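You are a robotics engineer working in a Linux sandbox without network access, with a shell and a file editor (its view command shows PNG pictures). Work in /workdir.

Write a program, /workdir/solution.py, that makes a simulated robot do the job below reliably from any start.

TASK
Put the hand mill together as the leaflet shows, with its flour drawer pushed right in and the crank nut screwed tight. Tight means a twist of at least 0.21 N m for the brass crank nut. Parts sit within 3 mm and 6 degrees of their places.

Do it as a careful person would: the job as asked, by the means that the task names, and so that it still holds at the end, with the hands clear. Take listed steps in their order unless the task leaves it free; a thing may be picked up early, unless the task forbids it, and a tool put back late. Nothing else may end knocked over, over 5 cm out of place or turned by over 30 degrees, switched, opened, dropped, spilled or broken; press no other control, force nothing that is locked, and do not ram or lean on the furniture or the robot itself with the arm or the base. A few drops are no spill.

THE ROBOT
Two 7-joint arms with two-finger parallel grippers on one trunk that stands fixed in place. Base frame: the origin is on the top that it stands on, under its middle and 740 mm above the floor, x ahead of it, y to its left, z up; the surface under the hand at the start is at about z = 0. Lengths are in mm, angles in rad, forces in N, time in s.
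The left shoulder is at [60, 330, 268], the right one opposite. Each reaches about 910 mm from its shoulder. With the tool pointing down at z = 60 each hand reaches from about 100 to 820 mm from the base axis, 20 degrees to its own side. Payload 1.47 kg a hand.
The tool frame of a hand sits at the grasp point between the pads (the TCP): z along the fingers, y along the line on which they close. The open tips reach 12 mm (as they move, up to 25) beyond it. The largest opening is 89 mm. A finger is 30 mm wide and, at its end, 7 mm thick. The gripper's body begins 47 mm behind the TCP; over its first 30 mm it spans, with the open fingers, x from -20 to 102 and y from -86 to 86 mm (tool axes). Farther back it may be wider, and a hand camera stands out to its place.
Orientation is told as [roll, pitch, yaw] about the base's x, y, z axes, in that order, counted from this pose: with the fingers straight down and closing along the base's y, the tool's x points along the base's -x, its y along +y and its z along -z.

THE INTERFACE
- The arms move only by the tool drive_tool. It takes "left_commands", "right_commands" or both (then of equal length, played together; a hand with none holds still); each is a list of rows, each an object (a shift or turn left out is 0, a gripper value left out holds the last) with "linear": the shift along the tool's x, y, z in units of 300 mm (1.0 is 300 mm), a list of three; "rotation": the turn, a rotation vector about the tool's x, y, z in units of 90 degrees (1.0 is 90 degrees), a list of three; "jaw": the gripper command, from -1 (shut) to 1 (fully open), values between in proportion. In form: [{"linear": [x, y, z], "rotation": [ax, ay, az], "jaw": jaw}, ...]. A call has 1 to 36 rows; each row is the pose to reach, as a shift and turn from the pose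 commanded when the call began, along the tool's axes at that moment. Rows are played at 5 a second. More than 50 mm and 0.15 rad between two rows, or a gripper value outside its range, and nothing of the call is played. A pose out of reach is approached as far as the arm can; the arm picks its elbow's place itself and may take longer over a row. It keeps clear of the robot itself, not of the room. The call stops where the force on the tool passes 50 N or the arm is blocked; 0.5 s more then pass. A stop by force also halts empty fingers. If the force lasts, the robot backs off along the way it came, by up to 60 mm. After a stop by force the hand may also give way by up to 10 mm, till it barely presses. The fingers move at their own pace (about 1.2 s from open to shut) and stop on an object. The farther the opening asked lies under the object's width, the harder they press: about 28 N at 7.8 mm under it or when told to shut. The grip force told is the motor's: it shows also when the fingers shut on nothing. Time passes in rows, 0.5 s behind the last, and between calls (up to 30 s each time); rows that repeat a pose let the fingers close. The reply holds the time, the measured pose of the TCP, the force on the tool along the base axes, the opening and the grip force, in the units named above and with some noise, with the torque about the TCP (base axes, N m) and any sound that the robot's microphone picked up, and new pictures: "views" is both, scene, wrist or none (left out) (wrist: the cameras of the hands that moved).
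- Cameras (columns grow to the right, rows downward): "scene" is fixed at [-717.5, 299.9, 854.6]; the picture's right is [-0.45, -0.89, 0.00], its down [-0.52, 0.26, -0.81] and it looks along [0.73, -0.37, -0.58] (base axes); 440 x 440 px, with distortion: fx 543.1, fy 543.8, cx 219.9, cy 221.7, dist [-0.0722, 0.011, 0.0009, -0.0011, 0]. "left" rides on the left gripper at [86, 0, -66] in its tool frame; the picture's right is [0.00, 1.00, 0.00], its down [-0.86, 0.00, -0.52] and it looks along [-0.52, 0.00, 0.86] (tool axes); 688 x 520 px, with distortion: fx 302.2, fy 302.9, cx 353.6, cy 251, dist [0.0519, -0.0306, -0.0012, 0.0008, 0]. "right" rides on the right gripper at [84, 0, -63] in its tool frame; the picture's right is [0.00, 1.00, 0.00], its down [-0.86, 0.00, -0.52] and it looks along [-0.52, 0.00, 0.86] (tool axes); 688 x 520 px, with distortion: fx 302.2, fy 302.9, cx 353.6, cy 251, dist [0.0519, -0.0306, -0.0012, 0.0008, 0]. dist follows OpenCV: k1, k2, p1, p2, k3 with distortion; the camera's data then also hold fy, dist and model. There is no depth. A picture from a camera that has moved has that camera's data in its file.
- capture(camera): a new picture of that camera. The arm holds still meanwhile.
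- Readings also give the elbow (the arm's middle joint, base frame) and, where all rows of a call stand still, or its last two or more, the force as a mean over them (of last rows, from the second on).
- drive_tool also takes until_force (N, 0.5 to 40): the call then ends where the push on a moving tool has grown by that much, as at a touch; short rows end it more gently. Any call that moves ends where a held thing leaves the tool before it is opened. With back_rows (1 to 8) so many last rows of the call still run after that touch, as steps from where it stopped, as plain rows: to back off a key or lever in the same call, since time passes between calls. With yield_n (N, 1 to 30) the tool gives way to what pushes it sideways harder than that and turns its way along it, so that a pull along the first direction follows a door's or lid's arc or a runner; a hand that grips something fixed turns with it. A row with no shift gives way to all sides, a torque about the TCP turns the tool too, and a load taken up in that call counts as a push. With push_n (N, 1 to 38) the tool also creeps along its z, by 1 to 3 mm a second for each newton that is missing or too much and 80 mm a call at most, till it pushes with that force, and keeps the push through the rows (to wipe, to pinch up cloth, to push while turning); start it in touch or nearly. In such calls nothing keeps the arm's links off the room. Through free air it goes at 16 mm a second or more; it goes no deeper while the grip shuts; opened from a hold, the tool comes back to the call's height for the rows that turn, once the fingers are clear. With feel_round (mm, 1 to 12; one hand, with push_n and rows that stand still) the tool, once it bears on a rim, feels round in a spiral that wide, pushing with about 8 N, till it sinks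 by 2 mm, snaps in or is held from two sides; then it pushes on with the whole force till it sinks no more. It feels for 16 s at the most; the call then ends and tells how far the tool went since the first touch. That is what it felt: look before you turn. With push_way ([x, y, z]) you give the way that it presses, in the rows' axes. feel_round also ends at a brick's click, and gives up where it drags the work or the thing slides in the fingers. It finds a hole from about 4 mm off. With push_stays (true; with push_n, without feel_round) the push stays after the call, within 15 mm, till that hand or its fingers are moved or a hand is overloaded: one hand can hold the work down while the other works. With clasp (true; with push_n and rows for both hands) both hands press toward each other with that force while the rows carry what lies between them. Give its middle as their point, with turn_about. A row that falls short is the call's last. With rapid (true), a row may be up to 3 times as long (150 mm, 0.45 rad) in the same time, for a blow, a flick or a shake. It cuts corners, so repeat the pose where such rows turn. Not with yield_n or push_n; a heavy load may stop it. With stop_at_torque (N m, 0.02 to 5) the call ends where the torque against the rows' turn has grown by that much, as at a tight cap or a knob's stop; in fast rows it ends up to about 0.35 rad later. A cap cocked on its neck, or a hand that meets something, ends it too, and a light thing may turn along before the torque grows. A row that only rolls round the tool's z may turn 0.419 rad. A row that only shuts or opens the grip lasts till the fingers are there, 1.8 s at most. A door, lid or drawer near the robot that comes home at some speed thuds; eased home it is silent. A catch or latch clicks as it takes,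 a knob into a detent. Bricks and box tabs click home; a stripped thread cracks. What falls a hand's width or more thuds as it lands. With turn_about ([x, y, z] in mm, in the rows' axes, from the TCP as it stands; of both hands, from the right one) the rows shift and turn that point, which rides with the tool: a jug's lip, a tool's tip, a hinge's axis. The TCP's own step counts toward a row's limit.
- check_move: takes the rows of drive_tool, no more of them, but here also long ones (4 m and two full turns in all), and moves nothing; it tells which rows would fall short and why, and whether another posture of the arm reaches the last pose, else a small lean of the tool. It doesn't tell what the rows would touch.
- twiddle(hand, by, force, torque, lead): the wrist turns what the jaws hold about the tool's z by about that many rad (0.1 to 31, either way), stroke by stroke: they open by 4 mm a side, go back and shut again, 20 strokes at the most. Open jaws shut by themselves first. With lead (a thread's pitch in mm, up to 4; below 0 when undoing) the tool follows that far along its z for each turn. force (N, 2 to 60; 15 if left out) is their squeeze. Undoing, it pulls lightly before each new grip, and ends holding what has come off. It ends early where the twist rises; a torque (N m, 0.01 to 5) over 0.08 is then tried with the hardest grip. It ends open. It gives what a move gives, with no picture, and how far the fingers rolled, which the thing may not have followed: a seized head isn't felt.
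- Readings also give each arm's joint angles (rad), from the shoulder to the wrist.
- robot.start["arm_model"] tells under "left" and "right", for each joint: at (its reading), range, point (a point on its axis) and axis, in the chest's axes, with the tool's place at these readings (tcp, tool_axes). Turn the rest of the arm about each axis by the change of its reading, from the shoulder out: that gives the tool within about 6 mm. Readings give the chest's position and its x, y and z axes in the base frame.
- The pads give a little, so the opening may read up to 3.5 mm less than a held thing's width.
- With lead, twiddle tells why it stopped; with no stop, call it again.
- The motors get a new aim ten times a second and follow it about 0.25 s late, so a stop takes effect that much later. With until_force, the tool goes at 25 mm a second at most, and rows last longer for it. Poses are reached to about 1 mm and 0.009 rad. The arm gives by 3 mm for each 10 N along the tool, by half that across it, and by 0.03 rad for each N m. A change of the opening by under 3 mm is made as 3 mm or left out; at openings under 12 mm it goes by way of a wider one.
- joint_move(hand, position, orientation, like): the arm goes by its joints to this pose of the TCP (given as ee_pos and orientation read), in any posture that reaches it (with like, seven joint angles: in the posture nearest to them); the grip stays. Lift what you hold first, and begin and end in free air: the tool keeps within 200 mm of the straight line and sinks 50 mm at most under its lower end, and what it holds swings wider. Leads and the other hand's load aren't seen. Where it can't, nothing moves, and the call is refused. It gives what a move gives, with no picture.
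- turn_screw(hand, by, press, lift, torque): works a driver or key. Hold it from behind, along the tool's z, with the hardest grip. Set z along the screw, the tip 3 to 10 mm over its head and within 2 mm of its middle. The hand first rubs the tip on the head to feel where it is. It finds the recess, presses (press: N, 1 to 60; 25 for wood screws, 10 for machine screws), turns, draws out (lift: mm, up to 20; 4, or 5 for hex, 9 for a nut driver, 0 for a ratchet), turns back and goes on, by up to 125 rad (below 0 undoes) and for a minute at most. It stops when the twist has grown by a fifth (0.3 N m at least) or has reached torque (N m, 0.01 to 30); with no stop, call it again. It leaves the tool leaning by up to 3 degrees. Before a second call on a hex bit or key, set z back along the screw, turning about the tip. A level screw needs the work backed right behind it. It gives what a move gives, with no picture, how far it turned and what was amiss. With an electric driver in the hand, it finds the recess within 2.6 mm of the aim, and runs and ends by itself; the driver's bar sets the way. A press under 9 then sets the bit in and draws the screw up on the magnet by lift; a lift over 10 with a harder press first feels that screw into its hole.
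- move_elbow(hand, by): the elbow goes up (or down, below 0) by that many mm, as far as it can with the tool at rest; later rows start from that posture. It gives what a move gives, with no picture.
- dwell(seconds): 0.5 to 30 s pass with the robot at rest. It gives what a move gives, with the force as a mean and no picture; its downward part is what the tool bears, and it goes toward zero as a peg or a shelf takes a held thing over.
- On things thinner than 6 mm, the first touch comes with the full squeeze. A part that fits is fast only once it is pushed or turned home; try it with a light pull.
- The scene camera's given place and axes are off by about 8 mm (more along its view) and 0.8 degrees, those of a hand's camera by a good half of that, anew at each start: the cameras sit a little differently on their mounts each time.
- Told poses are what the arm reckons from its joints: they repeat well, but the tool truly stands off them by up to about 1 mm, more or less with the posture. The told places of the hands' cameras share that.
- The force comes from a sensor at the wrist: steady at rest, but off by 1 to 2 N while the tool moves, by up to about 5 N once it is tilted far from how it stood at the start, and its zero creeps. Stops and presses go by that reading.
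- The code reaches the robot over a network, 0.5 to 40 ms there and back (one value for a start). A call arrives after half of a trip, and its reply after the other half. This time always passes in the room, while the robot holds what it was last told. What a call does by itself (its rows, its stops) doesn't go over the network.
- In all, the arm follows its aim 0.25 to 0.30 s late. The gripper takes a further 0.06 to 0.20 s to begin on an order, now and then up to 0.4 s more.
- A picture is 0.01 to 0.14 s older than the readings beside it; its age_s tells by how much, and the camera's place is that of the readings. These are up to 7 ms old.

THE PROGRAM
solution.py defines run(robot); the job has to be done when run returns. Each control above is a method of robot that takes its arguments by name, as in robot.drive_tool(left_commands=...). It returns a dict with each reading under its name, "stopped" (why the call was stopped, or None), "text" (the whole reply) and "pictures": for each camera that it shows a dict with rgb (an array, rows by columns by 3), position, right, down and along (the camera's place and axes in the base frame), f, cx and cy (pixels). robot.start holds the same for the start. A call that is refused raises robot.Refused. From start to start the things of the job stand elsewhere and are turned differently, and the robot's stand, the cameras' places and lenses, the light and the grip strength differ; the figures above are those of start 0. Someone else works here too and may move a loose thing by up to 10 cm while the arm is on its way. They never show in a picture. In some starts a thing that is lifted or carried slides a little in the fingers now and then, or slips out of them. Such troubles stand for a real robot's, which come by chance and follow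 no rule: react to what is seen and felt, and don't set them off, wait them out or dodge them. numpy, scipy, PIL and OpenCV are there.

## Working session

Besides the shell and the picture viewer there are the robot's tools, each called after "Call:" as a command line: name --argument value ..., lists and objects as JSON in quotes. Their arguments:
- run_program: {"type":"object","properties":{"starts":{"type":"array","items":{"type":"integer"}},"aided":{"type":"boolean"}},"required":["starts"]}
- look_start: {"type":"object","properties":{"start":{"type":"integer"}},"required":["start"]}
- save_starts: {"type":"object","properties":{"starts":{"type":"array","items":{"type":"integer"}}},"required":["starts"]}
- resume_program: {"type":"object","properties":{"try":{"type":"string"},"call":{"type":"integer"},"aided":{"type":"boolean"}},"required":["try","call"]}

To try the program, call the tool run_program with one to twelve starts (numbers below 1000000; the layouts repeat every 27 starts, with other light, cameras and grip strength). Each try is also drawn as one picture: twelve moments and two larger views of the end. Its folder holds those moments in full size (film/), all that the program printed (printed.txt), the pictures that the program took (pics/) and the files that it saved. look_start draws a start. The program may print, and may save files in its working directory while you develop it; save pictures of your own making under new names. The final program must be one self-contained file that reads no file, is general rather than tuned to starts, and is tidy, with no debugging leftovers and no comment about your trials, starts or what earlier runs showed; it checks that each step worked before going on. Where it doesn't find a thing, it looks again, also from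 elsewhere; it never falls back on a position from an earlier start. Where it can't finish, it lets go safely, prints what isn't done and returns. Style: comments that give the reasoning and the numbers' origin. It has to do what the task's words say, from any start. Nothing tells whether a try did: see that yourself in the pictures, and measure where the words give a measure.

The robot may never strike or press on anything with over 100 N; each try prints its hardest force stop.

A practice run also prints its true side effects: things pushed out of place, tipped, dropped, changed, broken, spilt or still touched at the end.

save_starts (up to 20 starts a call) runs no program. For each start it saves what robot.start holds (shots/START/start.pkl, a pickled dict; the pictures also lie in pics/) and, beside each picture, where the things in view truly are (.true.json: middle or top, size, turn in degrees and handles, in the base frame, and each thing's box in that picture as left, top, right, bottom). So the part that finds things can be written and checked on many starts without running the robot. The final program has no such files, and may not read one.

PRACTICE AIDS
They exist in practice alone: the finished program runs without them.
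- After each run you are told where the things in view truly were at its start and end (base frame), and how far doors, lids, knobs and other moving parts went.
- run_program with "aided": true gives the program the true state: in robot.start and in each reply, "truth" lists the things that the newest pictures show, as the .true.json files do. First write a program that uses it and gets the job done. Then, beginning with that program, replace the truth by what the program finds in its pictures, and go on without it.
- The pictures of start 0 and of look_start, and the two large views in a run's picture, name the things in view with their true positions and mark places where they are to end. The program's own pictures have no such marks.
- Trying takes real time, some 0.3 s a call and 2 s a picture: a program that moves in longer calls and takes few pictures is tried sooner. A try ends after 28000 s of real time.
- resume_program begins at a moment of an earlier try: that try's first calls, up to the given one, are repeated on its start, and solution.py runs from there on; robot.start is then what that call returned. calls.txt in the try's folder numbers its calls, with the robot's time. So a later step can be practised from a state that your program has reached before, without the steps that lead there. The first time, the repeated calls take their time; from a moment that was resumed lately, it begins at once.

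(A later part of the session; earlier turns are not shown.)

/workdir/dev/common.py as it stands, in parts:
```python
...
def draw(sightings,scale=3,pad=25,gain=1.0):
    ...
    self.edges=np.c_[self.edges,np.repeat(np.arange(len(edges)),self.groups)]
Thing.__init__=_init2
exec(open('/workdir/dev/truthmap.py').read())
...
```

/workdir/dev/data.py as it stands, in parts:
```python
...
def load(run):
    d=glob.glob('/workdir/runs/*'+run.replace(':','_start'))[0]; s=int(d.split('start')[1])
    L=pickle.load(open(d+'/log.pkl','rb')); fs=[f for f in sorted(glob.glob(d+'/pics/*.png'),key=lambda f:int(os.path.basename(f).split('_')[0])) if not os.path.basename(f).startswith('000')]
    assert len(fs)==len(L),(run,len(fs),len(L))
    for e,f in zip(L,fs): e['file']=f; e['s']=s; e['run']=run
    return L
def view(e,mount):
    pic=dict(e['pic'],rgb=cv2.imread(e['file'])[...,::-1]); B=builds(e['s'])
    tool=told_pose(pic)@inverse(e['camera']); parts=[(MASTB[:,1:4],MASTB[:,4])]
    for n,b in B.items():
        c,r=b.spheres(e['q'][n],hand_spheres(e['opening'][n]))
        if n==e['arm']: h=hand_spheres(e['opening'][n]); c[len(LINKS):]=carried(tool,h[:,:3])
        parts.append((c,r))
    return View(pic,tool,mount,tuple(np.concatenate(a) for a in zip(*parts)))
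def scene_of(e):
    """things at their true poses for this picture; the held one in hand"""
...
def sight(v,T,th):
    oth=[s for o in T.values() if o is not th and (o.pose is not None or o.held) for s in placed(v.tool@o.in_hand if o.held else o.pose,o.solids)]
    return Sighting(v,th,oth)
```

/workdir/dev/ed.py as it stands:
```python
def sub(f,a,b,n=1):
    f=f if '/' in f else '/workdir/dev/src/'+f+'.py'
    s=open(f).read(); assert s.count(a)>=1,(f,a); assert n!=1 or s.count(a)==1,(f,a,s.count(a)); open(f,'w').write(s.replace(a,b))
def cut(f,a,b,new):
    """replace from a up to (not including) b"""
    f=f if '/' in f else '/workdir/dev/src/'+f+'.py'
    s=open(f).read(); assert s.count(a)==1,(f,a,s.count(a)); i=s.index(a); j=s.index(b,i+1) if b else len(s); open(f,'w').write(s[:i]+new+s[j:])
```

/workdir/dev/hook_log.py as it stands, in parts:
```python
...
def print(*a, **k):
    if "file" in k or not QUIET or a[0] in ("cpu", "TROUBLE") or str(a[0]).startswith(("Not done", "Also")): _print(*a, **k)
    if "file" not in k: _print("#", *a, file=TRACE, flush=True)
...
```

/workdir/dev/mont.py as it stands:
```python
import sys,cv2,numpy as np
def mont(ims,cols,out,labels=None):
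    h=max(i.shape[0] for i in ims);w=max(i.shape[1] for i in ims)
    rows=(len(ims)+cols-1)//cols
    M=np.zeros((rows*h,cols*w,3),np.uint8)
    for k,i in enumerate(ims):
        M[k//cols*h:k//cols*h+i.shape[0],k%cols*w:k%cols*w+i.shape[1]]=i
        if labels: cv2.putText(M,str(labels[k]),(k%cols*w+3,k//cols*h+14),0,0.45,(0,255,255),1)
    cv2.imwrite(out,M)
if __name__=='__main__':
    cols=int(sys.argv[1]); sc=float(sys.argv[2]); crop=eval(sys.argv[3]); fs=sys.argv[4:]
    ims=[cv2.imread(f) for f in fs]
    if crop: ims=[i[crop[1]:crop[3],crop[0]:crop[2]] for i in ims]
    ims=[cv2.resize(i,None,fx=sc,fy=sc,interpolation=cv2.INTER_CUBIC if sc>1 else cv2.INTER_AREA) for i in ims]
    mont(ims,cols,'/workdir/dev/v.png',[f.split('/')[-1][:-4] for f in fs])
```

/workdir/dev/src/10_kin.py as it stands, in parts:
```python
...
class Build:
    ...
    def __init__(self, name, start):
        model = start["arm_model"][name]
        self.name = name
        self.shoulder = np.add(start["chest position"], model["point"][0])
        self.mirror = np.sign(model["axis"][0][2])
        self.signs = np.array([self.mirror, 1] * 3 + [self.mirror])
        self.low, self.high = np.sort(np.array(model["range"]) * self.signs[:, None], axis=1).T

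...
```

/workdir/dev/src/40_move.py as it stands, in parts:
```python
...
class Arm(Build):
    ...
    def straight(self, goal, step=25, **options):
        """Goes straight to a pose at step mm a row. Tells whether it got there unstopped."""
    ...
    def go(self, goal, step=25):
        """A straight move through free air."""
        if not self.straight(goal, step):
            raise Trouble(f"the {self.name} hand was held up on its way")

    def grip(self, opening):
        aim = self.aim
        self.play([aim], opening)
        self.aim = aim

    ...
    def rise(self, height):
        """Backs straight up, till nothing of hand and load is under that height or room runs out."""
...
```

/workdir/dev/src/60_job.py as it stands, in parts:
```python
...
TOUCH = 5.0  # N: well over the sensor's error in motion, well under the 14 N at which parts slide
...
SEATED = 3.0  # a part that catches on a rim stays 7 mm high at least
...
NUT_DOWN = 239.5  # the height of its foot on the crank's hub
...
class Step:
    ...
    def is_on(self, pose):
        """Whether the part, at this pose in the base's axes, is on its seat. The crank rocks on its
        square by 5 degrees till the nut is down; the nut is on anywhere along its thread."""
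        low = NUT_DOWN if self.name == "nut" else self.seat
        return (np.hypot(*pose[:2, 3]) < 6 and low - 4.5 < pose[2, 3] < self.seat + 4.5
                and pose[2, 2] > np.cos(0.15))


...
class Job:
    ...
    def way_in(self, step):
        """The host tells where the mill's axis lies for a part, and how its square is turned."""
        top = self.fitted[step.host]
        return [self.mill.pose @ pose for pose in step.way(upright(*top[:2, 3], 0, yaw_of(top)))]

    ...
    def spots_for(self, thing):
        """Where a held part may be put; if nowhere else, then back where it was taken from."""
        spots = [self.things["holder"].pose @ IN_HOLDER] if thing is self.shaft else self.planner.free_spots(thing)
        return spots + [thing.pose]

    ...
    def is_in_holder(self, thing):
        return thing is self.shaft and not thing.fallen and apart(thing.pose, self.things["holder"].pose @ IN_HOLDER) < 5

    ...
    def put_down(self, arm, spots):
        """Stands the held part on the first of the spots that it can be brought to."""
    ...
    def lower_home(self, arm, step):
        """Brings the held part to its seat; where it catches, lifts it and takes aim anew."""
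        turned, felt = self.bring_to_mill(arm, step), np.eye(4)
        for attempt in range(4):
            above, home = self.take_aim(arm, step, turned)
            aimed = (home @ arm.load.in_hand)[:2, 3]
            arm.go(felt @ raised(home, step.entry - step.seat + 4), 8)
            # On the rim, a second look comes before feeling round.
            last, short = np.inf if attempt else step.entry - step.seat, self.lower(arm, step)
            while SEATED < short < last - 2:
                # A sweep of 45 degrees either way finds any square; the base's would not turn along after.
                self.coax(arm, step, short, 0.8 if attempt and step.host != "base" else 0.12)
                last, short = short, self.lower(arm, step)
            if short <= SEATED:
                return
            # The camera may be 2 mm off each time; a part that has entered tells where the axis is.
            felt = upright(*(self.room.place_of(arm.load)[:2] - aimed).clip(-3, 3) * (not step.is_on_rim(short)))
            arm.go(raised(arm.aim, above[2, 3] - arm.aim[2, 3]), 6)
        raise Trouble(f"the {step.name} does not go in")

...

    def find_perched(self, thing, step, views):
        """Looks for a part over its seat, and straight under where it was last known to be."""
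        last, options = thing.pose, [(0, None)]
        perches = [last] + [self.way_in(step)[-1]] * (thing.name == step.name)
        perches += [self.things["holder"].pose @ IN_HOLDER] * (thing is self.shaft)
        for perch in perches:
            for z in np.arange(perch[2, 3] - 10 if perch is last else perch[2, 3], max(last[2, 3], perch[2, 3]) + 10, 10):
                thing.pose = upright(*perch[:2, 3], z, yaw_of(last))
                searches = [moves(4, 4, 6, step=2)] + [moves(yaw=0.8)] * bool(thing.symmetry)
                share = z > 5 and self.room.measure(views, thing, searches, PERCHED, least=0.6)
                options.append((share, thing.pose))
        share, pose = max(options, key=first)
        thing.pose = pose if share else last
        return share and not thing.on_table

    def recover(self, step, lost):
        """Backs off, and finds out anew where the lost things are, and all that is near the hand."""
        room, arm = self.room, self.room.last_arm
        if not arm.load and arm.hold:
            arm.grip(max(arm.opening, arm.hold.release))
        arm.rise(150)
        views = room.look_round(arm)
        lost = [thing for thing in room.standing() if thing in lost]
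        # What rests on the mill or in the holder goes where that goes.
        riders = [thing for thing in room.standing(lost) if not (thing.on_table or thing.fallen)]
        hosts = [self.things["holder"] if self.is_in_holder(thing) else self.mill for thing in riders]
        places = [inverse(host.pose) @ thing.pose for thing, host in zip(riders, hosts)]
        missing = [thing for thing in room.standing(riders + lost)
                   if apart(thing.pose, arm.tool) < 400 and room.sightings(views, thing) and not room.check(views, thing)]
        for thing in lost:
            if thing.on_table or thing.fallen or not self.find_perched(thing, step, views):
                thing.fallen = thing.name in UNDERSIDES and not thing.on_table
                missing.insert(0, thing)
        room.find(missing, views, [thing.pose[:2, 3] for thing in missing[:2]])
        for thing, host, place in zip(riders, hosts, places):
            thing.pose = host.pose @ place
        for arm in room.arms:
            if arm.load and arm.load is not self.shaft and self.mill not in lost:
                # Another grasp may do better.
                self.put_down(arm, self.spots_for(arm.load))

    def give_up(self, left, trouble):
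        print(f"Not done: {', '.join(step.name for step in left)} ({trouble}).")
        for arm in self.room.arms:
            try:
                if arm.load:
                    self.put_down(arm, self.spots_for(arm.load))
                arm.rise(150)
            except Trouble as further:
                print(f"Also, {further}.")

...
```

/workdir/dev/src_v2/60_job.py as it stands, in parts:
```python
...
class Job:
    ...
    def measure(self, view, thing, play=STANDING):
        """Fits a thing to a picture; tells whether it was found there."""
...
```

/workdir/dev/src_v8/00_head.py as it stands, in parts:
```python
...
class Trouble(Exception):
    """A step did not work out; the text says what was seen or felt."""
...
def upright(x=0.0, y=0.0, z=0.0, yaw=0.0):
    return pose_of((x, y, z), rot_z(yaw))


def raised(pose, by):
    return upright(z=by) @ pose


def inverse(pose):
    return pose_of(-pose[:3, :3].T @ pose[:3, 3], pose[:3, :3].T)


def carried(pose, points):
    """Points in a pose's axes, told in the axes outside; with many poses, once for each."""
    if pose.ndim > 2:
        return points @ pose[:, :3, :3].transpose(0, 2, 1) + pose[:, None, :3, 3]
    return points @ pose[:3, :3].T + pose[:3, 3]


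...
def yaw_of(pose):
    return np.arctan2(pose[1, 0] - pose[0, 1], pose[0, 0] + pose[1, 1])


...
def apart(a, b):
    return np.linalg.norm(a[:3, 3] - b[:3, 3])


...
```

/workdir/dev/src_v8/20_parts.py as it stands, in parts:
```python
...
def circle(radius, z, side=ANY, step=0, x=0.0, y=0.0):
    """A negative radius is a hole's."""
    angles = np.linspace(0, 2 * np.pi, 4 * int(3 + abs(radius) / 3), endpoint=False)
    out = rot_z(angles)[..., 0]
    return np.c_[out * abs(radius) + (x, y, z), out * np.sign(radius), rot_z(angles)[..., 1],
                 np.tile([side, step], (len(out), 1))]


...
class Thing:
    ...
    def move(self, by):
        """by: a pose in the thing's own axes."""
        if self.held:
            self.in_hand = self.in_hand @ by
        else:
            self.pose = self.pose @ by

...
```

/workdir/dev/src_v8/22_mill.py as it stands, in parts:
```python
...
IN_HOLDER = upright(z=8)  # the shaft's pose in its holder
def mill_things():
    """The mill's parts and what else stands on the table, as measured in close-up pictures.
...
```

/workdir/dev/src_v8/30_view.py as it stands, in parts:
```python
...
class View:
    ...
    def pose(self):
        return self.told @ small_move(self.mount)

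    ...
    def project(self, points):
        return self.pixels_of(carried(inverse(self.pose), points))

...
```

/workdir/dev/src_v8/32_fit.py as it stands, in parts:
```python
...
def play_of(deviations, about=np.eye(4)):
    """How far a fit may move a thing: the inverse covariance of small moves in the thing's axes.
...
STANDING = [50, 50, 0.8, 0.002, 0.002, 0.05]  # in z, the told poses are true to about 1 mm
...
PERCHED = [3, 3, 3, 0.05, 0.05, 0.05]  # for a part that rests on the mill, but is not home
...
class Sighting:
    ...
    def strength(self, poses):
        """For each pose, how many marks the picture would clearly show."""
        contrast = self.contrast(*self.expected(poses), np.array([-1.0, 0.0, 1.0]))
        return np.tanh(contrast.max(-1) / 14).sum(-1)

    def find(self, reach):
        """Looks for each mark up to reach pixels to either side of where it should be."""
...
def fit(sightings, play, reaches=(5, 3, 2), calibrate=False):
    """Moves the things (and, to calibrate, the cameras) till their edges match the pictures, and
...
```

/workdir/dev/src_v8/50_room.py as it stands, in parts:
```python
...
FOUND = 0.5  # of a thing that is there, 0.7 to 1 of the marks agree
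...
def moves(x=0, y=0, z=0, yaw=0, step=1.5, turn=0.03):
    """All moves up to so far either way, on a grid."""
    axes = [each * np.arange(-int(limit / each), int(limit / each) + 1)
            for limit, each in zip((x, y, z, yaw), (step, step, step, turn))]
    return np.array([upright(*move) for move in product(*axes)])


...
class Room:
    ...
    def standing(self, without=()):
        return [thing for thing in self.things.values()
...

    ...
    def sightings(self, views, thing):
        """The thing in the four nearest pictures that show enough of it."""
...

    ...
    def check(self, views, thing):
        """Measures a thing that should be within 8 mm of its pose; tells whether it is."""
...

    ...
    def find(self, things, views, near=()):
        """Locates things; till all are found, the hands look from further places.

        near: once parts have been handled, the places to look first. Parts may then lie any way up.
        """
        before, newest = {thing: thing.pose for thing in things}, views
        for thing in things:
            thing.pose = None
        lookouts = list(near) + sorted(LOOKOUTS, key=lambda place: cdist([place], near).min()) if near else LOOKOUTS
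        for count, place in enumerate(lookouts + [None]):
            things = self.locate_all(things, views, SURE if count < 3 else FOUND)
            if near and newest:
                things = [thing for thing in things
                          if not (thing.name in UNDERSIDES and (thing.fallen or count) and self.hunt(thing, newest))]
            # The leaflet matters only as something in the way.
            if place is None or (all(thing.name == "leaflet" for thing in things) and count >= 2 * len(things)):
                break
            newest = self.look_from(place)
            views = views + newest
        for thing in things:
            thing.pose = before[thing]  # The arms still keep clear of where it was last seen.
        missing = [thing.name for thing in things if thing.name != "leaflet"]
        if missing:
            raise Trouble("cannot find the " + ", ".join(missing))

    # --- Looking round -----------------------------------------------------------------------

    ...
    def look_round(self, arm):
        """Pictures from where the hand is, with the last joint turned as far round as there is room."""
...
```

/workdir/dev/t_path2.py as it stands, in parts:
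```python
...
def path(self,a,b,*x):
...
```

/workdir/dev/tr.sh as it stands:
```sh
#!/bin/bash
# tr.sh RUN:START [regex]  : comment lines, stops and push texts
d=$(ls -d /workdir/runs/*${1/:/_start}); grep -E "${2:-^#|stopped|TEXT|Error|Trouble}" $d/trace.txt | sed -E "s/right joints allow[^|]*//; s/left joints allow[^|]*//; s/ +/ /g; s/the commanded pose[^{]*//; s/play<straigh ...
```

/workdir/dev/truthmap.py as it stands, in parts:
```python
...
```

```bash
cd /workdir/dev; sed -i 's/^Thing.__init__=_init2/if os.environ.get("GROUPS_"): Thing.__init__=_init2/' common.py; export OMP_NUM_THREADS=1 OPENBLAS_NUM_THREADS=1; cat > t_e.py <<'E'
from data import *
L=load('033:15'); ims=[]
for e in L:
    if e['call'] in (394,401,403,405,407,409,420,422,424,426):
        T=scene_of(dict(e,load=None)); v=view(e,e['mount']); th=T['shaft']
        for n in list(T):
            if n not in ('shaft','holder','nut','crank','leaflet'): T[n].pose=None
        T['holder'].pose=e['poses']['holder']
        out=[]
        for fallen in (False,True):
            th.pose=T['holder'].pose@IN_HOLDER; th.fallen=fallen
            s=sight(v,T,th)
            if len(s.edges)<4: out.append(0); continue
            srch=moves(4,4,6,step=2); th.move(srch[s.strength(s.pose@srch).argmax()])
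            sh=fit([s],{th:play_of(PERCHED)},(3,3,2)); out.append((len(s.edges),round(float(sh),2)))
        print(e['call'],out)
        if len(s.edges)>=4: ims.append(draw([s],scale=330,pad=25))
mont(ims,5,'v.png')
E
python3 t_e.py 2>&1 | tail -30
```

```text
394 [(16, 1.0), (58, 0.76)]
401 [(16, 1.0), (57, 0.65)]
403 [(16, 0.62), (58, 0.59)]
405 [(16, 1.0), (59, 0.78)]
407 [(16, 0.94), (55, 0.67)]
409 [(16, 0.88), (57, 0.68)]
420 [(16, 1.0), (70, 0.57)]
422 [(16, 0.75), (73, 0.56)]
424 [0, 0]
426 [0, 0]
```

```bash
cd /workdir/dev; export OMP_NUM_THREADS=1 OPENBLAS_NUM_THREADS=1; cat > t_e.py <<'E'
from data import *
res={True:[],False:[]}
for d in sorted(glob.glob('/workdir/runs/02[5-9]*')+glob.glob('/workdir/runs/03[0-3]*')):
    r=os.path.basename(d).replace('_start',':')
    try: L=load(r)
    except Exception as x: continue
    taken=False; hp=None; n=0
    for k,e in enumerate(L):
        if e['load'] and e['load'][0]=='shaft': taken=True
        if e['poses'].get('holder') is not None: hp=e['poses']['holder']
        if hp is None or k<12 or (e['load'] and e['load'][0]=='shaft'): continue
        eye=np.array(e['pic']['position'])
        if np.linalg.norm(eye-hp[:3,3]-[0,0,100])>380 or eye[2]<200: continue
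        if not taken and k%3: continue
        T=mill_things(); T['holder'].pose=hp; th=T['shaft']; v=view(e,e['mount'])
        out=[]
        for fallen in (False,True):
            th.pose=hp@IN_HOLDER; th.fallen=fallen
            s=sight(v,T,th)
            if len(s.edges)<8: out+=[0,0]; continue
            srch=moves(4,4,6,step=2); th.move(srch[s.strength(s.pose@srch).argmax()])
            sh=fit([s],{th:play_of(PERCHED)},(3,3,2)); out+=[len(s.edges),round(float(sh),2)]
        if out[2]>30: res[taken].append(out)
for k,v in res.items():
    v=np.array(v); print('empty' if k else 'there',len(v)); 
    for c in (1,3): print(np.percentile(v[:,c],[0,5,25,50,75,95,100]))
E
timeout 550 python3 t_e.py 2>&1 | tail -30
```

```text
empty 18
[0.   0.   0.   0.03 0.26 0.63 0.69]
[0.   0.   0.01 0.08 0.23 0.36 0.46]
there 9
[0.   0.   0.   0.75 1.   1.   1.  ]
[0.58 0.6  0.68 0.76 0.78 0.82 0.84]
```

```bash
cd /workdir/dev; cp -r src src_v9; cat > e.py <<'E'
from ed import *
cut('60_job','    def find_perched(','    def give_up(','''    def find_perched(self, thing, step, views):
        """Looks for a part over its seat, and straight under where it was last known to be."""
        last, options = thing.pose, [(0, None)]
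        # The shaft stands only in a hole. Its top alone is too small a mark, so its sides count too.
        thing.fallen, least = (True, FOUND) if thing is self.shaft else (False, 0.6)
        perches = [(self.way_in(step)[-1], last[2, 3])] * (thing.name == step.name)
        perches.append((self.things["holder"].pose @ IN_HOLDER, 0) if thing is self.shaft else (raised(last, -10), last[2, 3]))
        for perch, highest in perches:
            for z in np.arange(perch[2, 3], max(highest, perch[2, 3]) + 10, 10):
                thing.pose = upright(*perch[:2, 3], z, yaw_of(last))
                searches = [moves(4, 4, 6, step=2)] + [moves(yaw=0.8)] * bool(thing.symmetry)
                share = z > 5 and self.room.measure(views, thing, searches, PERCHED, least=least)
                options.append((share, thing.pose))
        share, pose = max(options, key=first)
        thing.pose, thing.fallen = pose if share else last, False
        if share and thing is self.shaft and pose[2, 3] < 50:
            thing.pose = self.things["holder"].pose @ IN_HOLDER
        return share and not thing.on_table

    def recover(self, step, lost):
        """Backs off, and finds out anew where the lost things are, and all that is near the hand."""
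        room, arm = self.room, self.room.last_arm
        if not arm.load and arm.hold:
            arm.grip(max(arm.opening, arm.hold.release))
        arm.rise(150)
        views = room.look_round(arm)
        aloft = [thing for thing in room.standing() if not (thing.on_table or thing.fallen)]
        # What rests on the mill or in the holder goes where that goes.
        hosts = {thing: self.things["holder"] if self.is_in_holder(thing) else self.mill for thing in aloft if thing not in lost}
        places = {thing: inverse(host.pose) @ thing.pose for thing, host in hosts.items()}
        missing = [thing for thing in room.standing(aloft) if thing in lost]
        missing += [thing for thing in room.standing(aloft + missing)
                    if apart(thing.pose, arm.tool) < 400 and room.sightings(views, thing) and not room.check(views, thing)]
        all_views = room.find(missing, views, [thing.pose[:2, 3] for thing in missing[:2]])
        for thing in aloft:
            if thing in hosts:
                thing.pose = hosts[thing].pose @ places[thing]
            elif not self.find_perched(thing, step, all_views):
                thing.fallen = True
                room.find([thing], views, [thing.pose[:2, 3]])
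        for arm in room.arms:
            if arm.load and arm.load is not self.shaft and self.mill not in lost:
                # Another grasp may do better.
                self.put_down(arm, self.spots_for(arm.load))

''')
sub('50_room','''        """Locates things; till all are found, the hands look from further places.
''','''        """Locates things; till all are found, the hands look from further places. Gives all the views.
''')
sub('50_room','''            raise Trouble("cannot find the " + ", ".join(missing))
''','''            raise Trouble("cannot find the " + ", ".join(missing))
        return views
''')
sub('60_job','''        low = NUT_DOWN if self.name == "nut" else self.seat
        return (np.hypot(*pose[:2, 3]) < 6 and low - 4.5 < pose[2, 3] < self.seat + 4.5
                and pose[2, 2] > np.cos(0.15))''','''        low, high = (NUT_DOWN, self.seat + 1.5) if self.name == "nut" else (self.seat, self.seat)
        return (np.hypot(*pose[:2, 3]) < 6 and low - 4.5 < pose[2, 3] < high + SEATED
                and pose[2, 2] > np.cos(0.15 if self.host == "shaft" else 0.08))''')
sub('60_job','''            arm.go(felt @ raised(home, step.entry - step.seat + 4), 8)
''','''            arm.go(felt @ above)
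            arm.straight(felt @ raised(home, step.entry - step.seat + 4), 4, until_force=TOUCH)
''')
E
cat ed.py; python3 e.py; grep -n "def recover" -B3 src/60_job.py; ./build.sh log
```

```text
def sub(f,a,b,n=1):
    f=f if '/' in f else '/workdir/dev/src/'+f+'.py'
    s=open(f).read(); assert s.count(a)>=1,(f,a); assert n!=1 or s.count(a)==1,(f,a,s.count(a)); open(f,'w').write(s.replace(a,b))
def cut(f,a,b,new):
    """replace from a up to (not including) b"""
    f=f if '/' in f else '/workdir/dev/src/'+f+'.py'
    s=open(f).read(); assert s.count(a)==1,(f,a,s.count(a)); i=s.index(a); j=s.index(b,i+1) if b else len(s); open(f,'w').write(s[:i]+new+s[j:])
634-            thing.pose = self.things["holder"].pose @ IN_HOLDER
635-        return share and not thing.on_table
636-
637:    def recover(self, step, lost):
2869 solution.py
```

```bash
cd /workdir/dev; export OMP_NUM_THREADS=1 OPENBLAS_NUM_THREADS=1; cp -r src src_t; (for l in $(seq 0 26); do SRC=src_t timeout 200 python3 sim.py $l 2>&1 | tail -3; done > /tmp/simall.txt 2>&1 &) ; sleep 1; echo started
```

```text
started
```

Call:
run_program --starts '[15,17,21,25,26,5]' --aided true

```text
start 15: the program ran to its end; ended at 726 s after 345 calls; force stops 0; side effects: none; picture: runs/037_start15/film.png
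truly, at the start (base frame, mm): hand mill base middle [291.0, -272.0, 49.0], turned -62.0 degrees; flour drawer middle [213.0, -102.0, 20.0], turned -49.0 degrees; grey bed stone middle [528.0, -288.0, 12.0], turned -152.0 degrees; beige runner stone middle [433.0, -410.0, 20.0], turned -40.0 degrees; stone casing middle [360.0, 35.0, 33.0], turned -100.0 degrees; mill cover middle [141.0, -37.0, 14.0], turned 141.0 degrees; blue hopper middle [589.0, -187.0, 30.0], turned -166.0 degrees; drive shaft middle [693.0, -387.0, 80.0], turned -56.0 degrees; mill crank middle [241.0, 139.0, 23.0], turned -85.0 degrees; brass crank nut middle [511.0, -381.0, 9.0], turned -14.0 degrees; shaft holder middle [693.0, -387.0, 20.0], turned -56.0 degrees; mill leaflet middle [625.0, 39.0, 133.0], turned -45.0 degrees
truly, at the end (base frame, mm): hand mill base middle [291.0, -271.0, 49.0], turned -62.0 degrees; flour drawer middle [264.0, -286.0, 35.0], turned -62.0 degrees; beige runner stone middle [309.0, -262.0, 106.0], turned 32.0 degrees; stone casing middle [309.0, -262.0, 95.0], turned 176.0 degrees; mill cover middle [309.0, -262.0, 135.0], turned -79.0 degrees; blue hopper middle [309.0, -262.0, 164.0], turned -177.0 degrees; drive shaft middle [309.0, -262.0, 182.0], turned 29.0 degrees; mill crank middle [311.0, -265.0, 251.0], turned -61.0 degrees; brass crank nut middle [309.0, -262.0, 248.0], turned 49.0 degrees
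cpu 63 calls 345 pics 66 MB 480

start 17: the program ran to its end; ended at 1184 s after 630 calls; force stops 0; side effects: none; picture: runs/037_start17/film.png
truly, at the start (base frame, mm): hand mill base middle [268.0, -250.0, 49.0], turned -46.0 degrees; flour drawer middle [203.0, -93.0, 20.0], turned -96.0 degrees; grey bed stone middle [591.0, -158.0, 12.0], turned 41.0 degrees; beige runner stone middle [424.0, -361.0, 20.0], turned -93.0 degrees; stone casing middle [372.0, -9.0, 33.0], turned 36.0 degrees; mill cover middle [155.0, 36.0, 14.0], turned -143.0 degrees; blue hopper middle [430.0, -166.0, 30.0], turned 106.0 degrees; drive shaft middle [675.0, -360.0, 80.0], turned -6.0 degrees; mill crank middle [347.0, 181.0, 23.0], turned -33.0 degrees; brass crank nut middle [577.0, -262.0, 9.0], turned -180.0 degrees; mill leaflet middle [654.0, 12.0, 133.0], turned -46.0 degrees; shaft holder middle [675.0, -360.0, 20.0], turned -6.0 degrees
truly, at the end (base frame, mm): hand mill base middle [268.0, -250.0, 49.0], turned -47.0 degrees; flour drawer middle [246.0, -270.0, 35.0], turned -47.0 degrees; stone casing middle [282.0, -236.0, 95.0], turned 57.0 degrees; mill cover middle [283.0, -236.0, 135.0], turned -165.0 degrees; blue hopper middle [282.0, -236.0, 164.0], turned -130.0 degrees; mill crank middle [285.0, -239.0, 251.0], turned -44.0 degrees; brass crank nut middle [282.0, -236.0, 248.0], turned -112.0 degrees
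TROUBLE drawer the drawer slipped out of the fingers
TROUBLE ->  drawer [  81. -232.   40.] err [ 1.  2. -0.] tilt 174/175 call 47
TROUBLE drawer the drawer slipped out of the fingers
TROUBLE ->  drawer [ 140. -106.    0.] err [0. 3. 0.] tilt 0/0 call 158
TROUBLE drawer the drawer caught on its slot
TROUBLE hopper the hopper slipped out of the fingers
TROUBLE ->  hopper [ 466. -179.   18.] err [1. 1. 2.] tilt 60/59 call 467
cpu 128 calls 630 pics 116 MB 469

start 21: the program ran to its end; ended at 906 s after 426 calls; force stops 0; side effects: none; picture: runs/037_start21/film.png
truly, at the start (base frame, mm): hand mill base middle [290.0, -289.0, 49.0], turned -39.0 degrees; flour drawer middle [183.0, -92.0, 20.0], turned 126.0 degrees; grey bed stone middle [589.0, -366.0, 12.0], turned 2.0 degrees; beige runner stone middle [593.0, -512.0, 20.0], turned -4.0 degrees; stone casing middle [421.0, -106.0, 33.0], turned -83.0 degrees; mill cover middle [285.0, 59.0, 14.0], turned 36.0 degrees; blue hopper middle [516.0, -257.0, 30.0], turned -31.0 degrees; drive shaft middle [719.0, -328.0, 80.0], turned -18.0 degrees; mill crank middle [158.0, 162.0, 23.0], turned -144.0 degrees; brass crank nut middle [423.0, -363.0, 9.0], turned -165.0 degrees; mill leaflet middle [591.0, 16.0, 133.0], turned -47.0 degrees
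truly, at the end (base frame, mm): hand mill base middle [290.0, -289.0, 49.0], turned -39.0 degrees; flour drawer middle [272.0, -313.0, 35.0], turned -39.0 degrees; stone casing middle [302.0, -275.0, 95.0], turned -54.0 degrees; mill cover middle [302.0, -274.0, 135.0], turned 65.0 degrees; blue hopper middle [302.0, -275.0, 164.0], turned -36.0 degrees; drive shaft middle [303.0, -274.0, 182.0], turned 142.0 degrees; mill crank middle [306.0, -278.0, 251.0], turned -38.0 degrees; brass crank nut middle [303.0, -275.0, 248.0], turned -57.0 degrees
TROUBLE bed stone the fingers did not get round the bed stone
TROUBLE ->  bed stone [ 536. -387.    0.] err [-1. -1.  0.] tilt 0/0 call 86
TROUBLE casing the casing slipped out of the fingers
TROUBLE ->  casing [ 419. -108.    0.] err [-1. -1.  0.] tilt 0/0 call 158
TROUBLE hopper the hopper slipped out of the fingers
TROUBLE ->  hopper [ 410. -286.   16.] err [-1. -1. -0.] tilt 57/56 call 234
cpu 141 calls 426 pics 86 MB 479

start 25: the program ran to its end; ended at 999 s after 538 calls; force stops 0; side effects: none; picture: runs/037_start25/film.png
truly, at the start (base frame, mm): hand mill base middle [290.0, -206.0, 49.0], turned 106.0 degrees; flour drawer middle [30.0, -196.0, 20.0], turned 35.0 degrees; grey bed stone middle [315.0, -419.0, 12.0], turned -143.0 degrees; beige runner stone middle [443.0, -316.0, 20.0], turned -65.0 degrees; stone casing middle [193.0, 67.0, 33.0], turned 139.0 degrees; mill cover middle [154.0, -62.0, 14.0], turned -20.0 degrees; blue hopper middle [535.0, -513.0, 30.0], turned 179.0 degrees; drive shaft middle [649.0, -348.0, 80.0], turned -37.0 degrees; mill crank middle [111.0, 136.0, 23.0], turned 37.0 degrees; brass crank nut middle [505.0, -362.0, 9.0], turned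 9.0 degrees; mill leaflet middle [573.0, -12.0, 133.0], turned -51.0 degrees; shaft holder middle [649.0, -348.0, 20.0], turned -37.0 degrees
truly, at the end (base frame, mm): hand mill base middle [290.0, -206.0, 49.0], turned 106.0 degrees; flour drawer middle [318.0, -197.0, 35.0], turned 106.0 degrees; stone casing middle [271.0, -211.0, 95.0], turned 64.0 degrees; mill cover middle [270.0, -211.0, 135.0], turned 16.0 degrees; blue hopper middle [270.0, -211.0, 164.0], turned -146.0 degrees; drive shaft middle [270.0, -211.0, 182.0], turned -164.0 degrees; mill crank middle [268.0, -206.0, 251.0], turned 106.0 degrees
TROUBLE drawer the fingers did not get round the drawer
TROUBLE ->  drawer [289. 271.   0.] err [1. 0. 0.] tilt 0/0 call 72
TROUBLE casing the casing slipped out of the fingers
TROUBLE ->  casing [ 166. -130.   42.] err [2. 0. 0.] tilt 90/90 call 191
TROUBLE casing the casing slipped out of the fingers
TROUBLE ->  casing [343. -64.   0.] err [2. 0. 0.] tilt 0/180 call 266
TROUBLE hopper the hopper slipped out of the fingers
TROUBLE ->  hopper [ 532. -462.    0.] err [ 1. -0.  0.] tilt 0/0 call 343
cpu 109 calls 538 pics 112 MB 476

start 26: the program ran to its end; ended at 1037 s after 514 calls; force stops 0; side effects: none; picture: runs/037_start26/film.png
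truly, at the start (base frame, mm): hand mill base middle [441.0, -127.0, 49.0], turned -36.0 degrees; flour drawer middle [192.0, -63.0, 20.0], turned 48.0 degrees; grey bed stone middle [483.0, -489.0, 12.0], turned 73.0 degrees; beige runner stone middle [427.0, -330.0, 20.0], turned 45.0 degrees; stone casing middle [333.0, 20.0, 33.0], turned -7.0 degrees; mill cover middle [116.0, 27.0, 14.0], turned -51.0 degrees; blue hopper middle [537.0, -280.0, 30.0], turned 53.0 degrees; drive shaft middle [717.0, -296.0, 80.0], turned -70.0 degrees; mill crank middle [222.0, 159.0, 23.0], turned -1.0 degrees; brass crank nut middle [517.0, -408.0, 9.0], turned -120.0 degrees; mill leaflet middle [629.0, 32.0, 133.0], turned -43.0 degrees
truly, at the end (base frame, mm): hand mill base middle [441.0, -127.0, 49.0], turned -36.0 degrees; flour drawer middle [424.0, -152.0, 35.0], turned -36.0 degrees; stone casing middle [453.0, -111.0, 95.0], turned 47.0 degrees; mill cover middle [453.0, -111.0, 135.0], turned 3.0 degrees; blue hopper middle [453.0, -111.0, 164.0], turned 64.0 degrees; drive shaft middle [453.0, -111.0, 182.0], turned -125.0 degrees; mill crank middle [456.0, -114.0, 251.0], turned -35.0 degrees; brass crank nut middle [453.0, -111.0, 248.0], turned 124.0 degrees
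TROUBLE drawer the mill is not where it was
TROUBLE ->  base [ 454. -111.    0.] err [ 1. -1.  0.] tilt 0/0 call 44
TROUBLE drawer the mill is not where it was
TROUBLE ->  base [ 454. -111.    0.] err [ 1. -1.  0.] tilt 0/0 call 56
TROUBLE drawer the mill is not where it was
TROUBLE ->  base [ 454. -112.    0.] err [ 1. -1.  0.] tilt 0/0 call 68
TROUBLE crank the crank slipped out of the fingers
TROUBLE ->  crank [269. 152.   6.] err [-11.  -8.  14.] tilt 5/90 call 289
TROUBLE crank the crank is not where it was
TROUBLE ->  crank [262. 148.  14.] err [ 0. -0. -1.] tilt 89/90 call 326
cpu 114 calls 514 pics 104 MB 501

start 5: the program ran to its end; ended at 705 s after 347 calls; force stops 0; side effects: none; picture: runs/037_start5/film.png
truly, at the start (base frame, mm): hand mill base middle [393.0, -355.0, 49.0], turned 53.0 degrees; flour drawer middle [365.0, -145.0, 20.0], turned 141.0 degrees; grey bed stone middle [621.0, -371.0, 12.0], turned 1.0 degrees; beige runner stone middle [223.0, -299.0, 20.0], turned -69.0 degrees; stone casing middle [332.0, 29.0, 33.0], turned 50.0 degrees; mill cover middle [105.0, 110.0, 14.0], turned 9.0 degrees; blue hopper middle [552.0, -268.0, 30.0], turned -43.0 degrees; drive shaft middle [707.0, -301.0, 80.0], turned -59.0 degrees; mill crank middle [258.0, 254.0, 23.0], turned -56.0 degrees; brass crank nut middle [476.0, -176.0, 9.0], turned -67.0 degrees; mill leaflet middle [623.0, 28.0, 133.0], turned -44.0 degrees
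truly, at the end (base frame, mm): hand mill base middle [393.0, -355.0, 49.0], turned 53.0 degrees; flour drawer middle [416.0, -373.0, 35.0], turned 53.0 degrees; grey bed stone middle [377.0, -342.0, 74.0], turned -38.0 degrees; beige runner stone middle [376.0, -343.0, 106.0], turned -34.0 degrees; stone casing middle [377.0, -342.0, 95.0], turned 12.0 degrees; mill cover middle [376.0, -342.0, 135.0], turned -73.0 degrees; blue hopper middle [376.0, -343.0, 164.0], turned -75.0 degrees; drive shaft middle [376.0, -343.0, 182.0], turned -37.0 degrees; mill crank middle [379.0, -339.0, 251.0], turned 53.0 degrees; brass crank nut middle [376.0, -342.0, 248.0], turned -104.0 degrees
cpu 62 calls 347 pics 69 MB 457
```

```bash
cd /workdir/dev; ./tr.sh 037:26 '.' 190 | awk '/^3[0-9] /,/^8[0-9] /' | grep -v "look_round" | head -70; cat /tmp/simall.txt | cut -c1-200 | head -90
```

```text
31 t=72.7 l leg<leg<leg<<genexpr> 0 aim [ 236.5 -105.9 121. ] off [ 0.5 -0.4 0.4] [-2. 3. -3.] F [ 0. 0.3 -0.4] M [-0.02 0.01 0. ] w 56.2 
32 t=73.9 l leg<leg<leg<<genexpr> 0 aim [ 283.6 -148.1 119.7] off [ 0.3 -0.4 0.1] [-2. -2. 1.] F [-0.1 0.3 -0.1] M [-0.03 -0.02 0.01] w 56.2 
33 t=75.1 l leg<leg<leg<<genexpr> 0 aim [ 331.5 -181.9 109.2] off [-0.2 -0.1 0.2] [4. 4. 0.] F [-0.2 0.1 -0.1] M [-0.01 -0.02 0. ] w 56.2 
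34 t=76.3 l leg<leg<leg<<genexpr> 0 aim [ 385.2 -203.9 95.3] off [0.3 0.5 0.2] [-0. 2. -4.] F [-0.2 0.3 0. ] M [-0.01 -0.05 0. ] w 56.2 
# m measure_held drawer 0.8 [ 0.2 -0. -0.3] [0. 0. 0.]
# m check base 0.0 [0. 0. 0.] [0. 0. 0.]
# TROUBLE drawer the mill is not where it was
36 t=81.2 l play<rise<recover<_recover2 9  aim [ 385.2 -203.9 200.3] off [-0.1 -0.1 -0.3] [-1. 1. 3.] F [ 0. 0.1 -0.3] M [0. 0. 0.] w 56.2 
# m check bed stone 0.92 [ 1.5 -0.6 -0.4] [ 0. -0. 0.22]
# m check runner stone 0.95 [ 0.6 -0.9 0.2] [-0. 0. 0.]
# m check casing 1.0 [ 1.4 0.5 -0.3] [-0. 0. -0.]
# m check hopper 0.96 [ 1.7 -0.1 0.3] [-0. -0. -0.]
# m check holder 0.79 [ 1.9 -3.7 -0.3] [ 0. 0. -0.]
# m check nut 0.98 [ 1.6 -0.7 -0.6] [ 0. 0. -0.]
# m check leaflet 1.0 [ 0.8 -1.1 2.6] [-0. 0. -0.]
# found base [ 454. -111. 0.] err [ 1. -1. 0.] tilt 0/0
# TROUBLE -> base [ 454. -111. 0.] err [ 1. -1. 0.] tilt 0/0 call 44
45 t=106.7 l leg<<genexpr><try_travel<bring 0 aim [ 386.4 -203.8 125. ] off [-0.6 -0.2 0.6] [-1. -1. 2.] F [ 0.1 -0.2 0. ] M [0.03 0.01 0.01] w 56.2 
46 t=108.3 l leg<<genexpr><try_travel<bring 0 aim [ 386.4 -203.8 95. ] off [ 0.3 0. -0.8] [-1. -1. 0.] F [ 0. -0.3 -0.2] M [0.06 0. 0.01] w 56.2 
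# m measure_held drawer 0.81 [1. 0. 2.4] [ 0. -0.05 -0. ]
# m check base 0.0 [0. 0. 0.] [0. 0. 0.]
# TROUBLE drawer the mill is not where it was
48 t=114.0 l play<rise<recover<_recover2 9  aim [ 386.4 -203.8 200. ] off [-0.1 0.1 0.2] [-1. -1. 0.] F [ 0.1 0. -0.3] M [0.01 0.02 0. ] w 56.2 
# m check bed stone 0.91 [0.4 0.1 0.3] [-0. -0. 0.01]
# m check runner stone 0.95 [0.1 0. 0.2] [-0. -0. 0.]
# m check casing 1.0 [-0.1 0.1 0. ] [-0. 0. -0.]
# m check hopper 0.96 [-0.3 0.2 0.3] [-0. -0. -0.]
# m check holder 0.95 [ 0.7 0.1 -0.5] [ 0. -0. 0.]
# m check nut 0.99 [-0. 0.2 0.3] [ 0. 0. -0.]
# m check leaflet 1.0 [-0.4 -0.3 0.4] [-0. 0. -0.]
# found base [ 454. -111. 0.] err [ 1. -1. 0.] tilt 0/0
# TROUBLE -> base [ 454. -111. 0.] err [ 1. -1. 0.] tilt 0/0 call 56
57 t=138.4 l leg<<genexpr><try_travel<bring 0 aim [ 387. -202.9 127.4] off [-0.4 -0.5 -0.3] [-0. -2. -0.] F [0. 0. 0.] M [ 0.01 -0.01 0.02] w 56.2 
58 t=139.2 l leg<<genexpr><try_travel<bring 0 aim [ 387. -202.9 97.4] off [ 0.1 -0.6 0.4] [-2. -2. -1.] F [-0.1 -0.1 -0.2] M [ 0.01 -0.03 0. ] w 56.2 
# m measure_held drawer 0.75 [ 1.2 -0. 2.5] [-0. -0.06 0. ]
# m check base 0.0 [0. 0. 0.] [0. 0. 0.]
# TROUBLE drawer the mill is not where it was
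60 t=144.1 l play<rise<recover<_recover2 9  aim [ 387. -202.9 202.4] off [ 0. -0.1 -0.1] [-2. -2. -1.] F [ 0. 0.1 -0.3] M [-0.01 -0.02 0. ] w 56.2 
# m check bed stone 0.99 [-0.3 0.3 0.1] [-0. -0. -0.06]
# m check runner stone 0.92 [-0.4 0. 0. ] [ 0. -0. -0.]
# m check casing 1.0 [-0.2 -0.5 0.2] [-0. 0. 0.]
# m check hopper 0.94 [ 0. -0.1 -0.2] [ 0. -0. -0.]
# m check holder 0.98 [ 0.2 -0.2 -0.6] [ 0. -0. -0.]
# m check nut 1.0 [ 0. -0.2 -0.1] [-0. 0. 0.]
# m check leaflet 1.0 [ 0.1 -0. -0.3] [-0. 0. 0.]
# found base [ 454. -112. 0.] err [ 1. -1. 0.] tilt 0/0
# TROUBLE -> base [ 454. -112. 0.] err [ 1. -1. 0.] tilt 0/0 call 68
69 t=168.7 l leg<<genexpr><try_travel<bring 0 aim [ 387.8 -201.8 129.7] off [ 0.1 -0.2 0.1] [-3. 1. -4.] F [-0.2 -0.1 -0.2] M [ 0.01 -0.04 0. ] w 56.2 
70 t=169.6 l leg<<genexpr><try_travel<bring 0 aim [ 387.8 -201.8 99.7] off [-0.3 0.4 0.2] [-3. 1. -4.] F [ 0. -0.1 0. ] M [ 0.02 -0.01 0.01] w 56.2 
# m measure_held drawer 0.87 [-0.1 -0. 0.1] [-0. 0. 0.]
# m check base 0.54 [-0.3 0.7 -0.1] [ 0. -0. 0.]
72 t=170.4 l go<fit_drawer 1 aim [ 388. -201.2 99.7] off [0.3 0. 0.1] [-3. 4. -2.] F [ 0. 0. -0.2] M [ 0. -0.01 0.01] w 56.2 
73 t=172.2 l go<fit_drawer 6 aim [ 388. -201.2 55.7] off [-0.5 -0.3 0.7] [-3. 4. -2.] F [ 0.1 0. -0.2] M [0. 0. 0.] w 56.2 
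74 t=175.0 l fit_drawer<advance 12  aim [ 388. -201.2 46.7] off [ 0.1 -0.3 -3.1] [ 1. 2. -1.] F [ 0.2 -0.3 0.2] M [ 0.01 -0.03 0. ] w 56.2 stopped in row 11 (left hand): touch 
# apron 0.7608884337995292
75 t=175.7 l go<fit_drawer 1 aim [ 388. -201.2 50.5] off [0.6 0.5 0.3] [-1. 2. -1.] F [ 0. 0.1 -0.3] M [-0.01 0. -0.01] w 56.2 
76 t=179.3 l fit_drawer<advance 15  aim [ 398.1 -187.5 50.5] off [0.2 0.6 0.5] [-1. 2. -1.] F [-0.1 -0.1 -0.3] M [ 0.02 -0.03 0. ] w 56.2 
77 t=180.2 l play<grip<let_go<fit_drawer 1 aim [ 398.1 -187.5 50.5] off [0.2 0.4 0.3] [-1. 2. -1.] F [ 0. -0.1 0.1] M [ 0. -0.01 0.01] w 64.7 
78 t=181.9 l go<let_go 6 aim [ 398.1 -187.5 110.5] off [0.8 0.4 0.5] [-1. 2. -1.] F [ 0.2 0.1 -0.2] M [-0.02 0.04 0. ] w 64.7 
79 t=184.0 l play<grip<go_to_push<push_drawer 1 aim [ 398.1 -187.5 110.5] off [0.7 0.1 0.5] [-1. 2. -1.] F [0. 0. 0.1] M [-0.02 0. 0. ] w 12.5 
80 t=185.0 l leg<<genexpr><try_travel<go_to_push 0 aim [ 361.9 -236. 125.8] off [-0.7 -0.6 0.7] [ 2. -3. -2.] F [-0.1 -0.2 -0.2] M [ 0.02 -0.03 -0.01] w 12.5 
0 calls 269 34 s
1 calls 273 17 s
2 calls 246 22 s
3 calls 271 42 s
4 calls 257 131 s
5 calls 263 23 s
6 calls 269 39 s
7 calls 307 29 s
8 calls 256 15 s
9 calls 261 17 s
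10 calls 255 22 s
11 calls 295 31 s
12 calls 297 25 s
13 calls 339 39 s
14 calls 278 41 s
15 calls 265 17 s
16 calls 283 16 s
17 calls 265 22 s
18 calls 275 19 s
  File "<string>", line 2164, in prepare
TypeError: 'NoneType' object is not subscriptable
19 calls 9 1 s
20 calls 246 19 s
    TROUBLE crank the left arm could not follow its way
21 calls 326 38 s
22 calls 288 11 s
23 calls 273 12 s
24 calls 269 17 s
25 calls 276 19 s
26 calls 268 12 s
```

View /workdir/runs/037_start25/film.png

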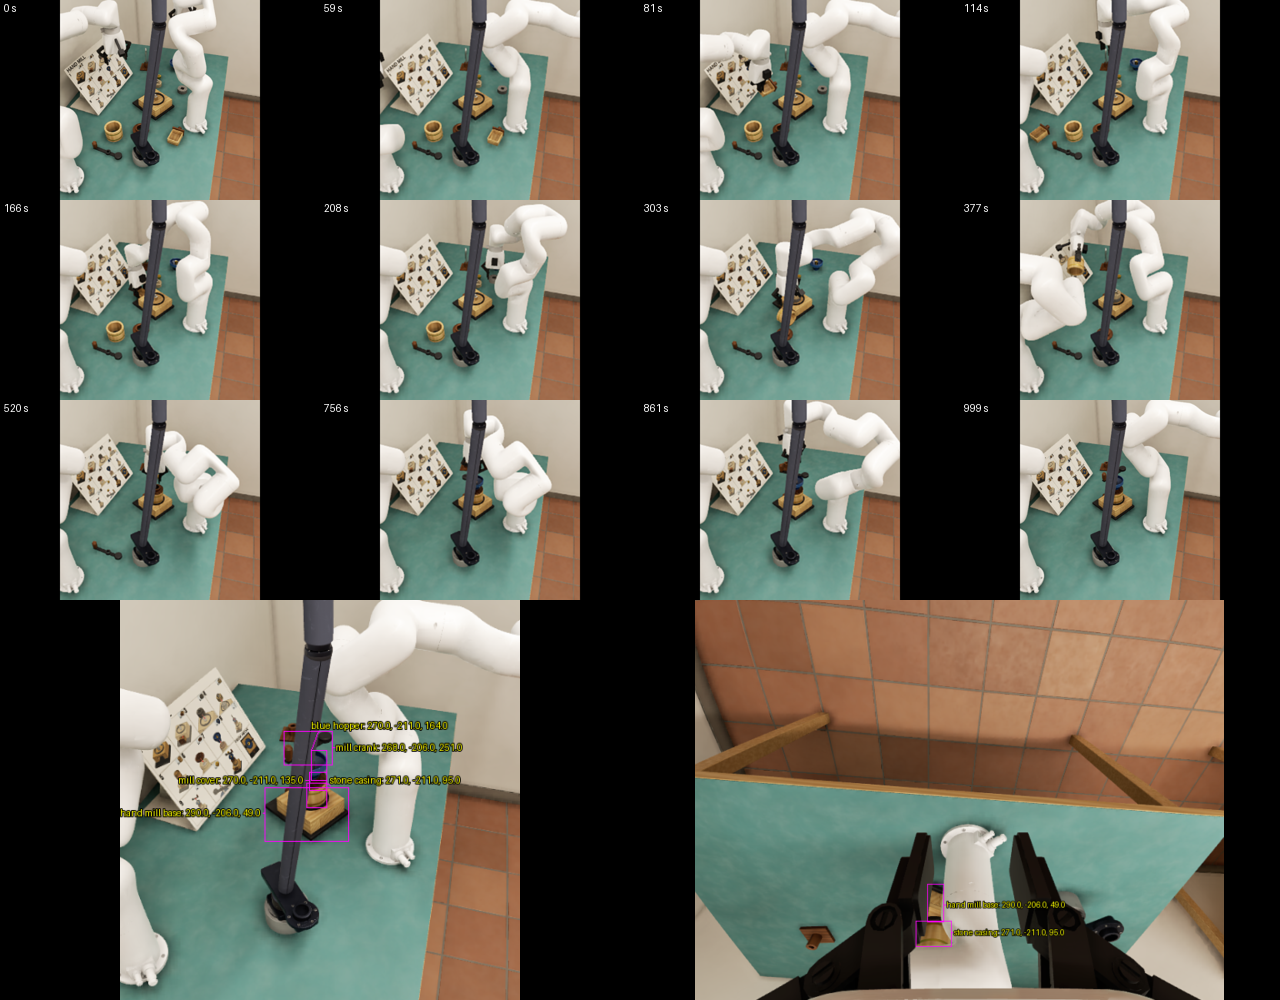

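```bash
cd /workdir/dev; export OMP_NUM_THREADS=1 OPENBLAS_NUM_THREADS=1; cat > t_e.py <<'E'
from data import *
L=load('037:26'); ims=[]
for e in L:
    if e['call'] in (35,71):
        T=scene_of(e); v=view(e,e['mount']); th=T['base']; th.pose=e['poses']['base']
        s=sight(v,T,th); sh=fit([s],{th:play_of(STANDING)},(3,3,2)); print(len(s.edges),sh)
        ims.append(draw([s],scale=640,pad=125))
mont(ims,2,'v.png')
E
python3 t_e.py 2>&1 | tail -30
```

```text
83 0.3855421686746988
52 0.5
```

View /workdir/dev/v.png

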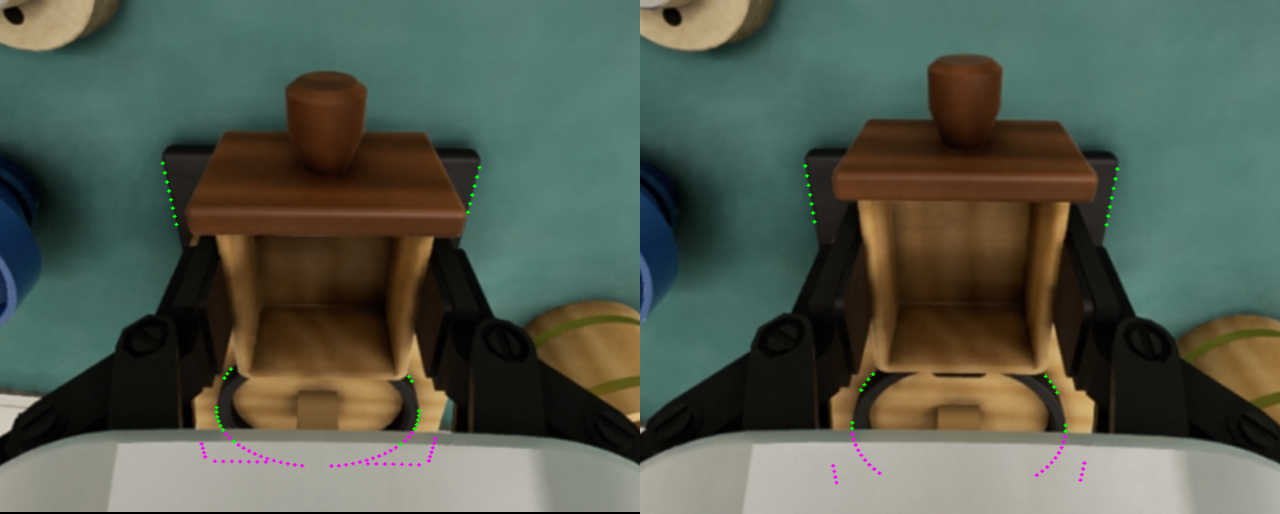

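```bash
cd /workdir/dev; export OMP_NUM_THREADS=1 OPENBLAS_NUM_THREADS=1; cat > t_e.py <<'E'
from data import *
ims=[]
for r,arm in (('037:26','left'),('037:26','right'),('037:15','right'),('037:17','left'),('037:21','right'),('037:5','left')):
    e=[e for e in load(r) if e['arm']==arm and e['call']>20][0]
    v=view(e,e['mount']); im=v.smooth[...,::-1].clip(0,255).astype(np.uint8).copy()
    m=np.uint8(v.sight<120); cv2.drawContours(im,cv2.findContours(m,cv2.RETR_LIST,cv2.CHAIN_APPROX_NONE)[0],-1,(0,0,255),1)
    for x in (15,20,25):
      for p in v.project(carried(v.tool,np.array([(x,y,-47.) for y in range(-60,61,10)]))): cv2.circle(im,tuple(np.int32(p)),2,(0,255,255),-1)
    print(r,arm,e['mount'].round(3),e['camera'][:3,3].round(1),e['pic']['f'],e['pic']['cy'])
    ims.append(im[200:])
mont(ims,2,'v.png')
E
python3 t_e.py 2>&1 | tail -30
```

```text
037:26 left [ -0.52   3.24 -11.37   0.    -0.01  -0.01] [ 85.7   0.2 -65.4] 302.2 251.0
037:26 right [0.73 2.12 5.64 0.   0.01 0.01] [ 87.2   0.2 -65.1] 302.2 251.0
037:15 right [ 6.24  1.03 -1.43  0.    0.    0.  ] [ 86.4  -0.6 -65.7] 302.2 251.0
037:17 left [ 4.06  6.93  6.2  -0.   -0.   -0.  ] [ 87.4  -0.3 -65.6] 302.2 251.0
037:21 right [ 3.77 -0.38 -9.97  0.    0.   -0.01] [ 86.5  -0.3 -65.5] 302.2 251.0
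037:5 left [ 1.41 -4.74  2.46 -0.    0.    0.01] [ 86.2   0.3 -66.7] 302.2 251.0
```

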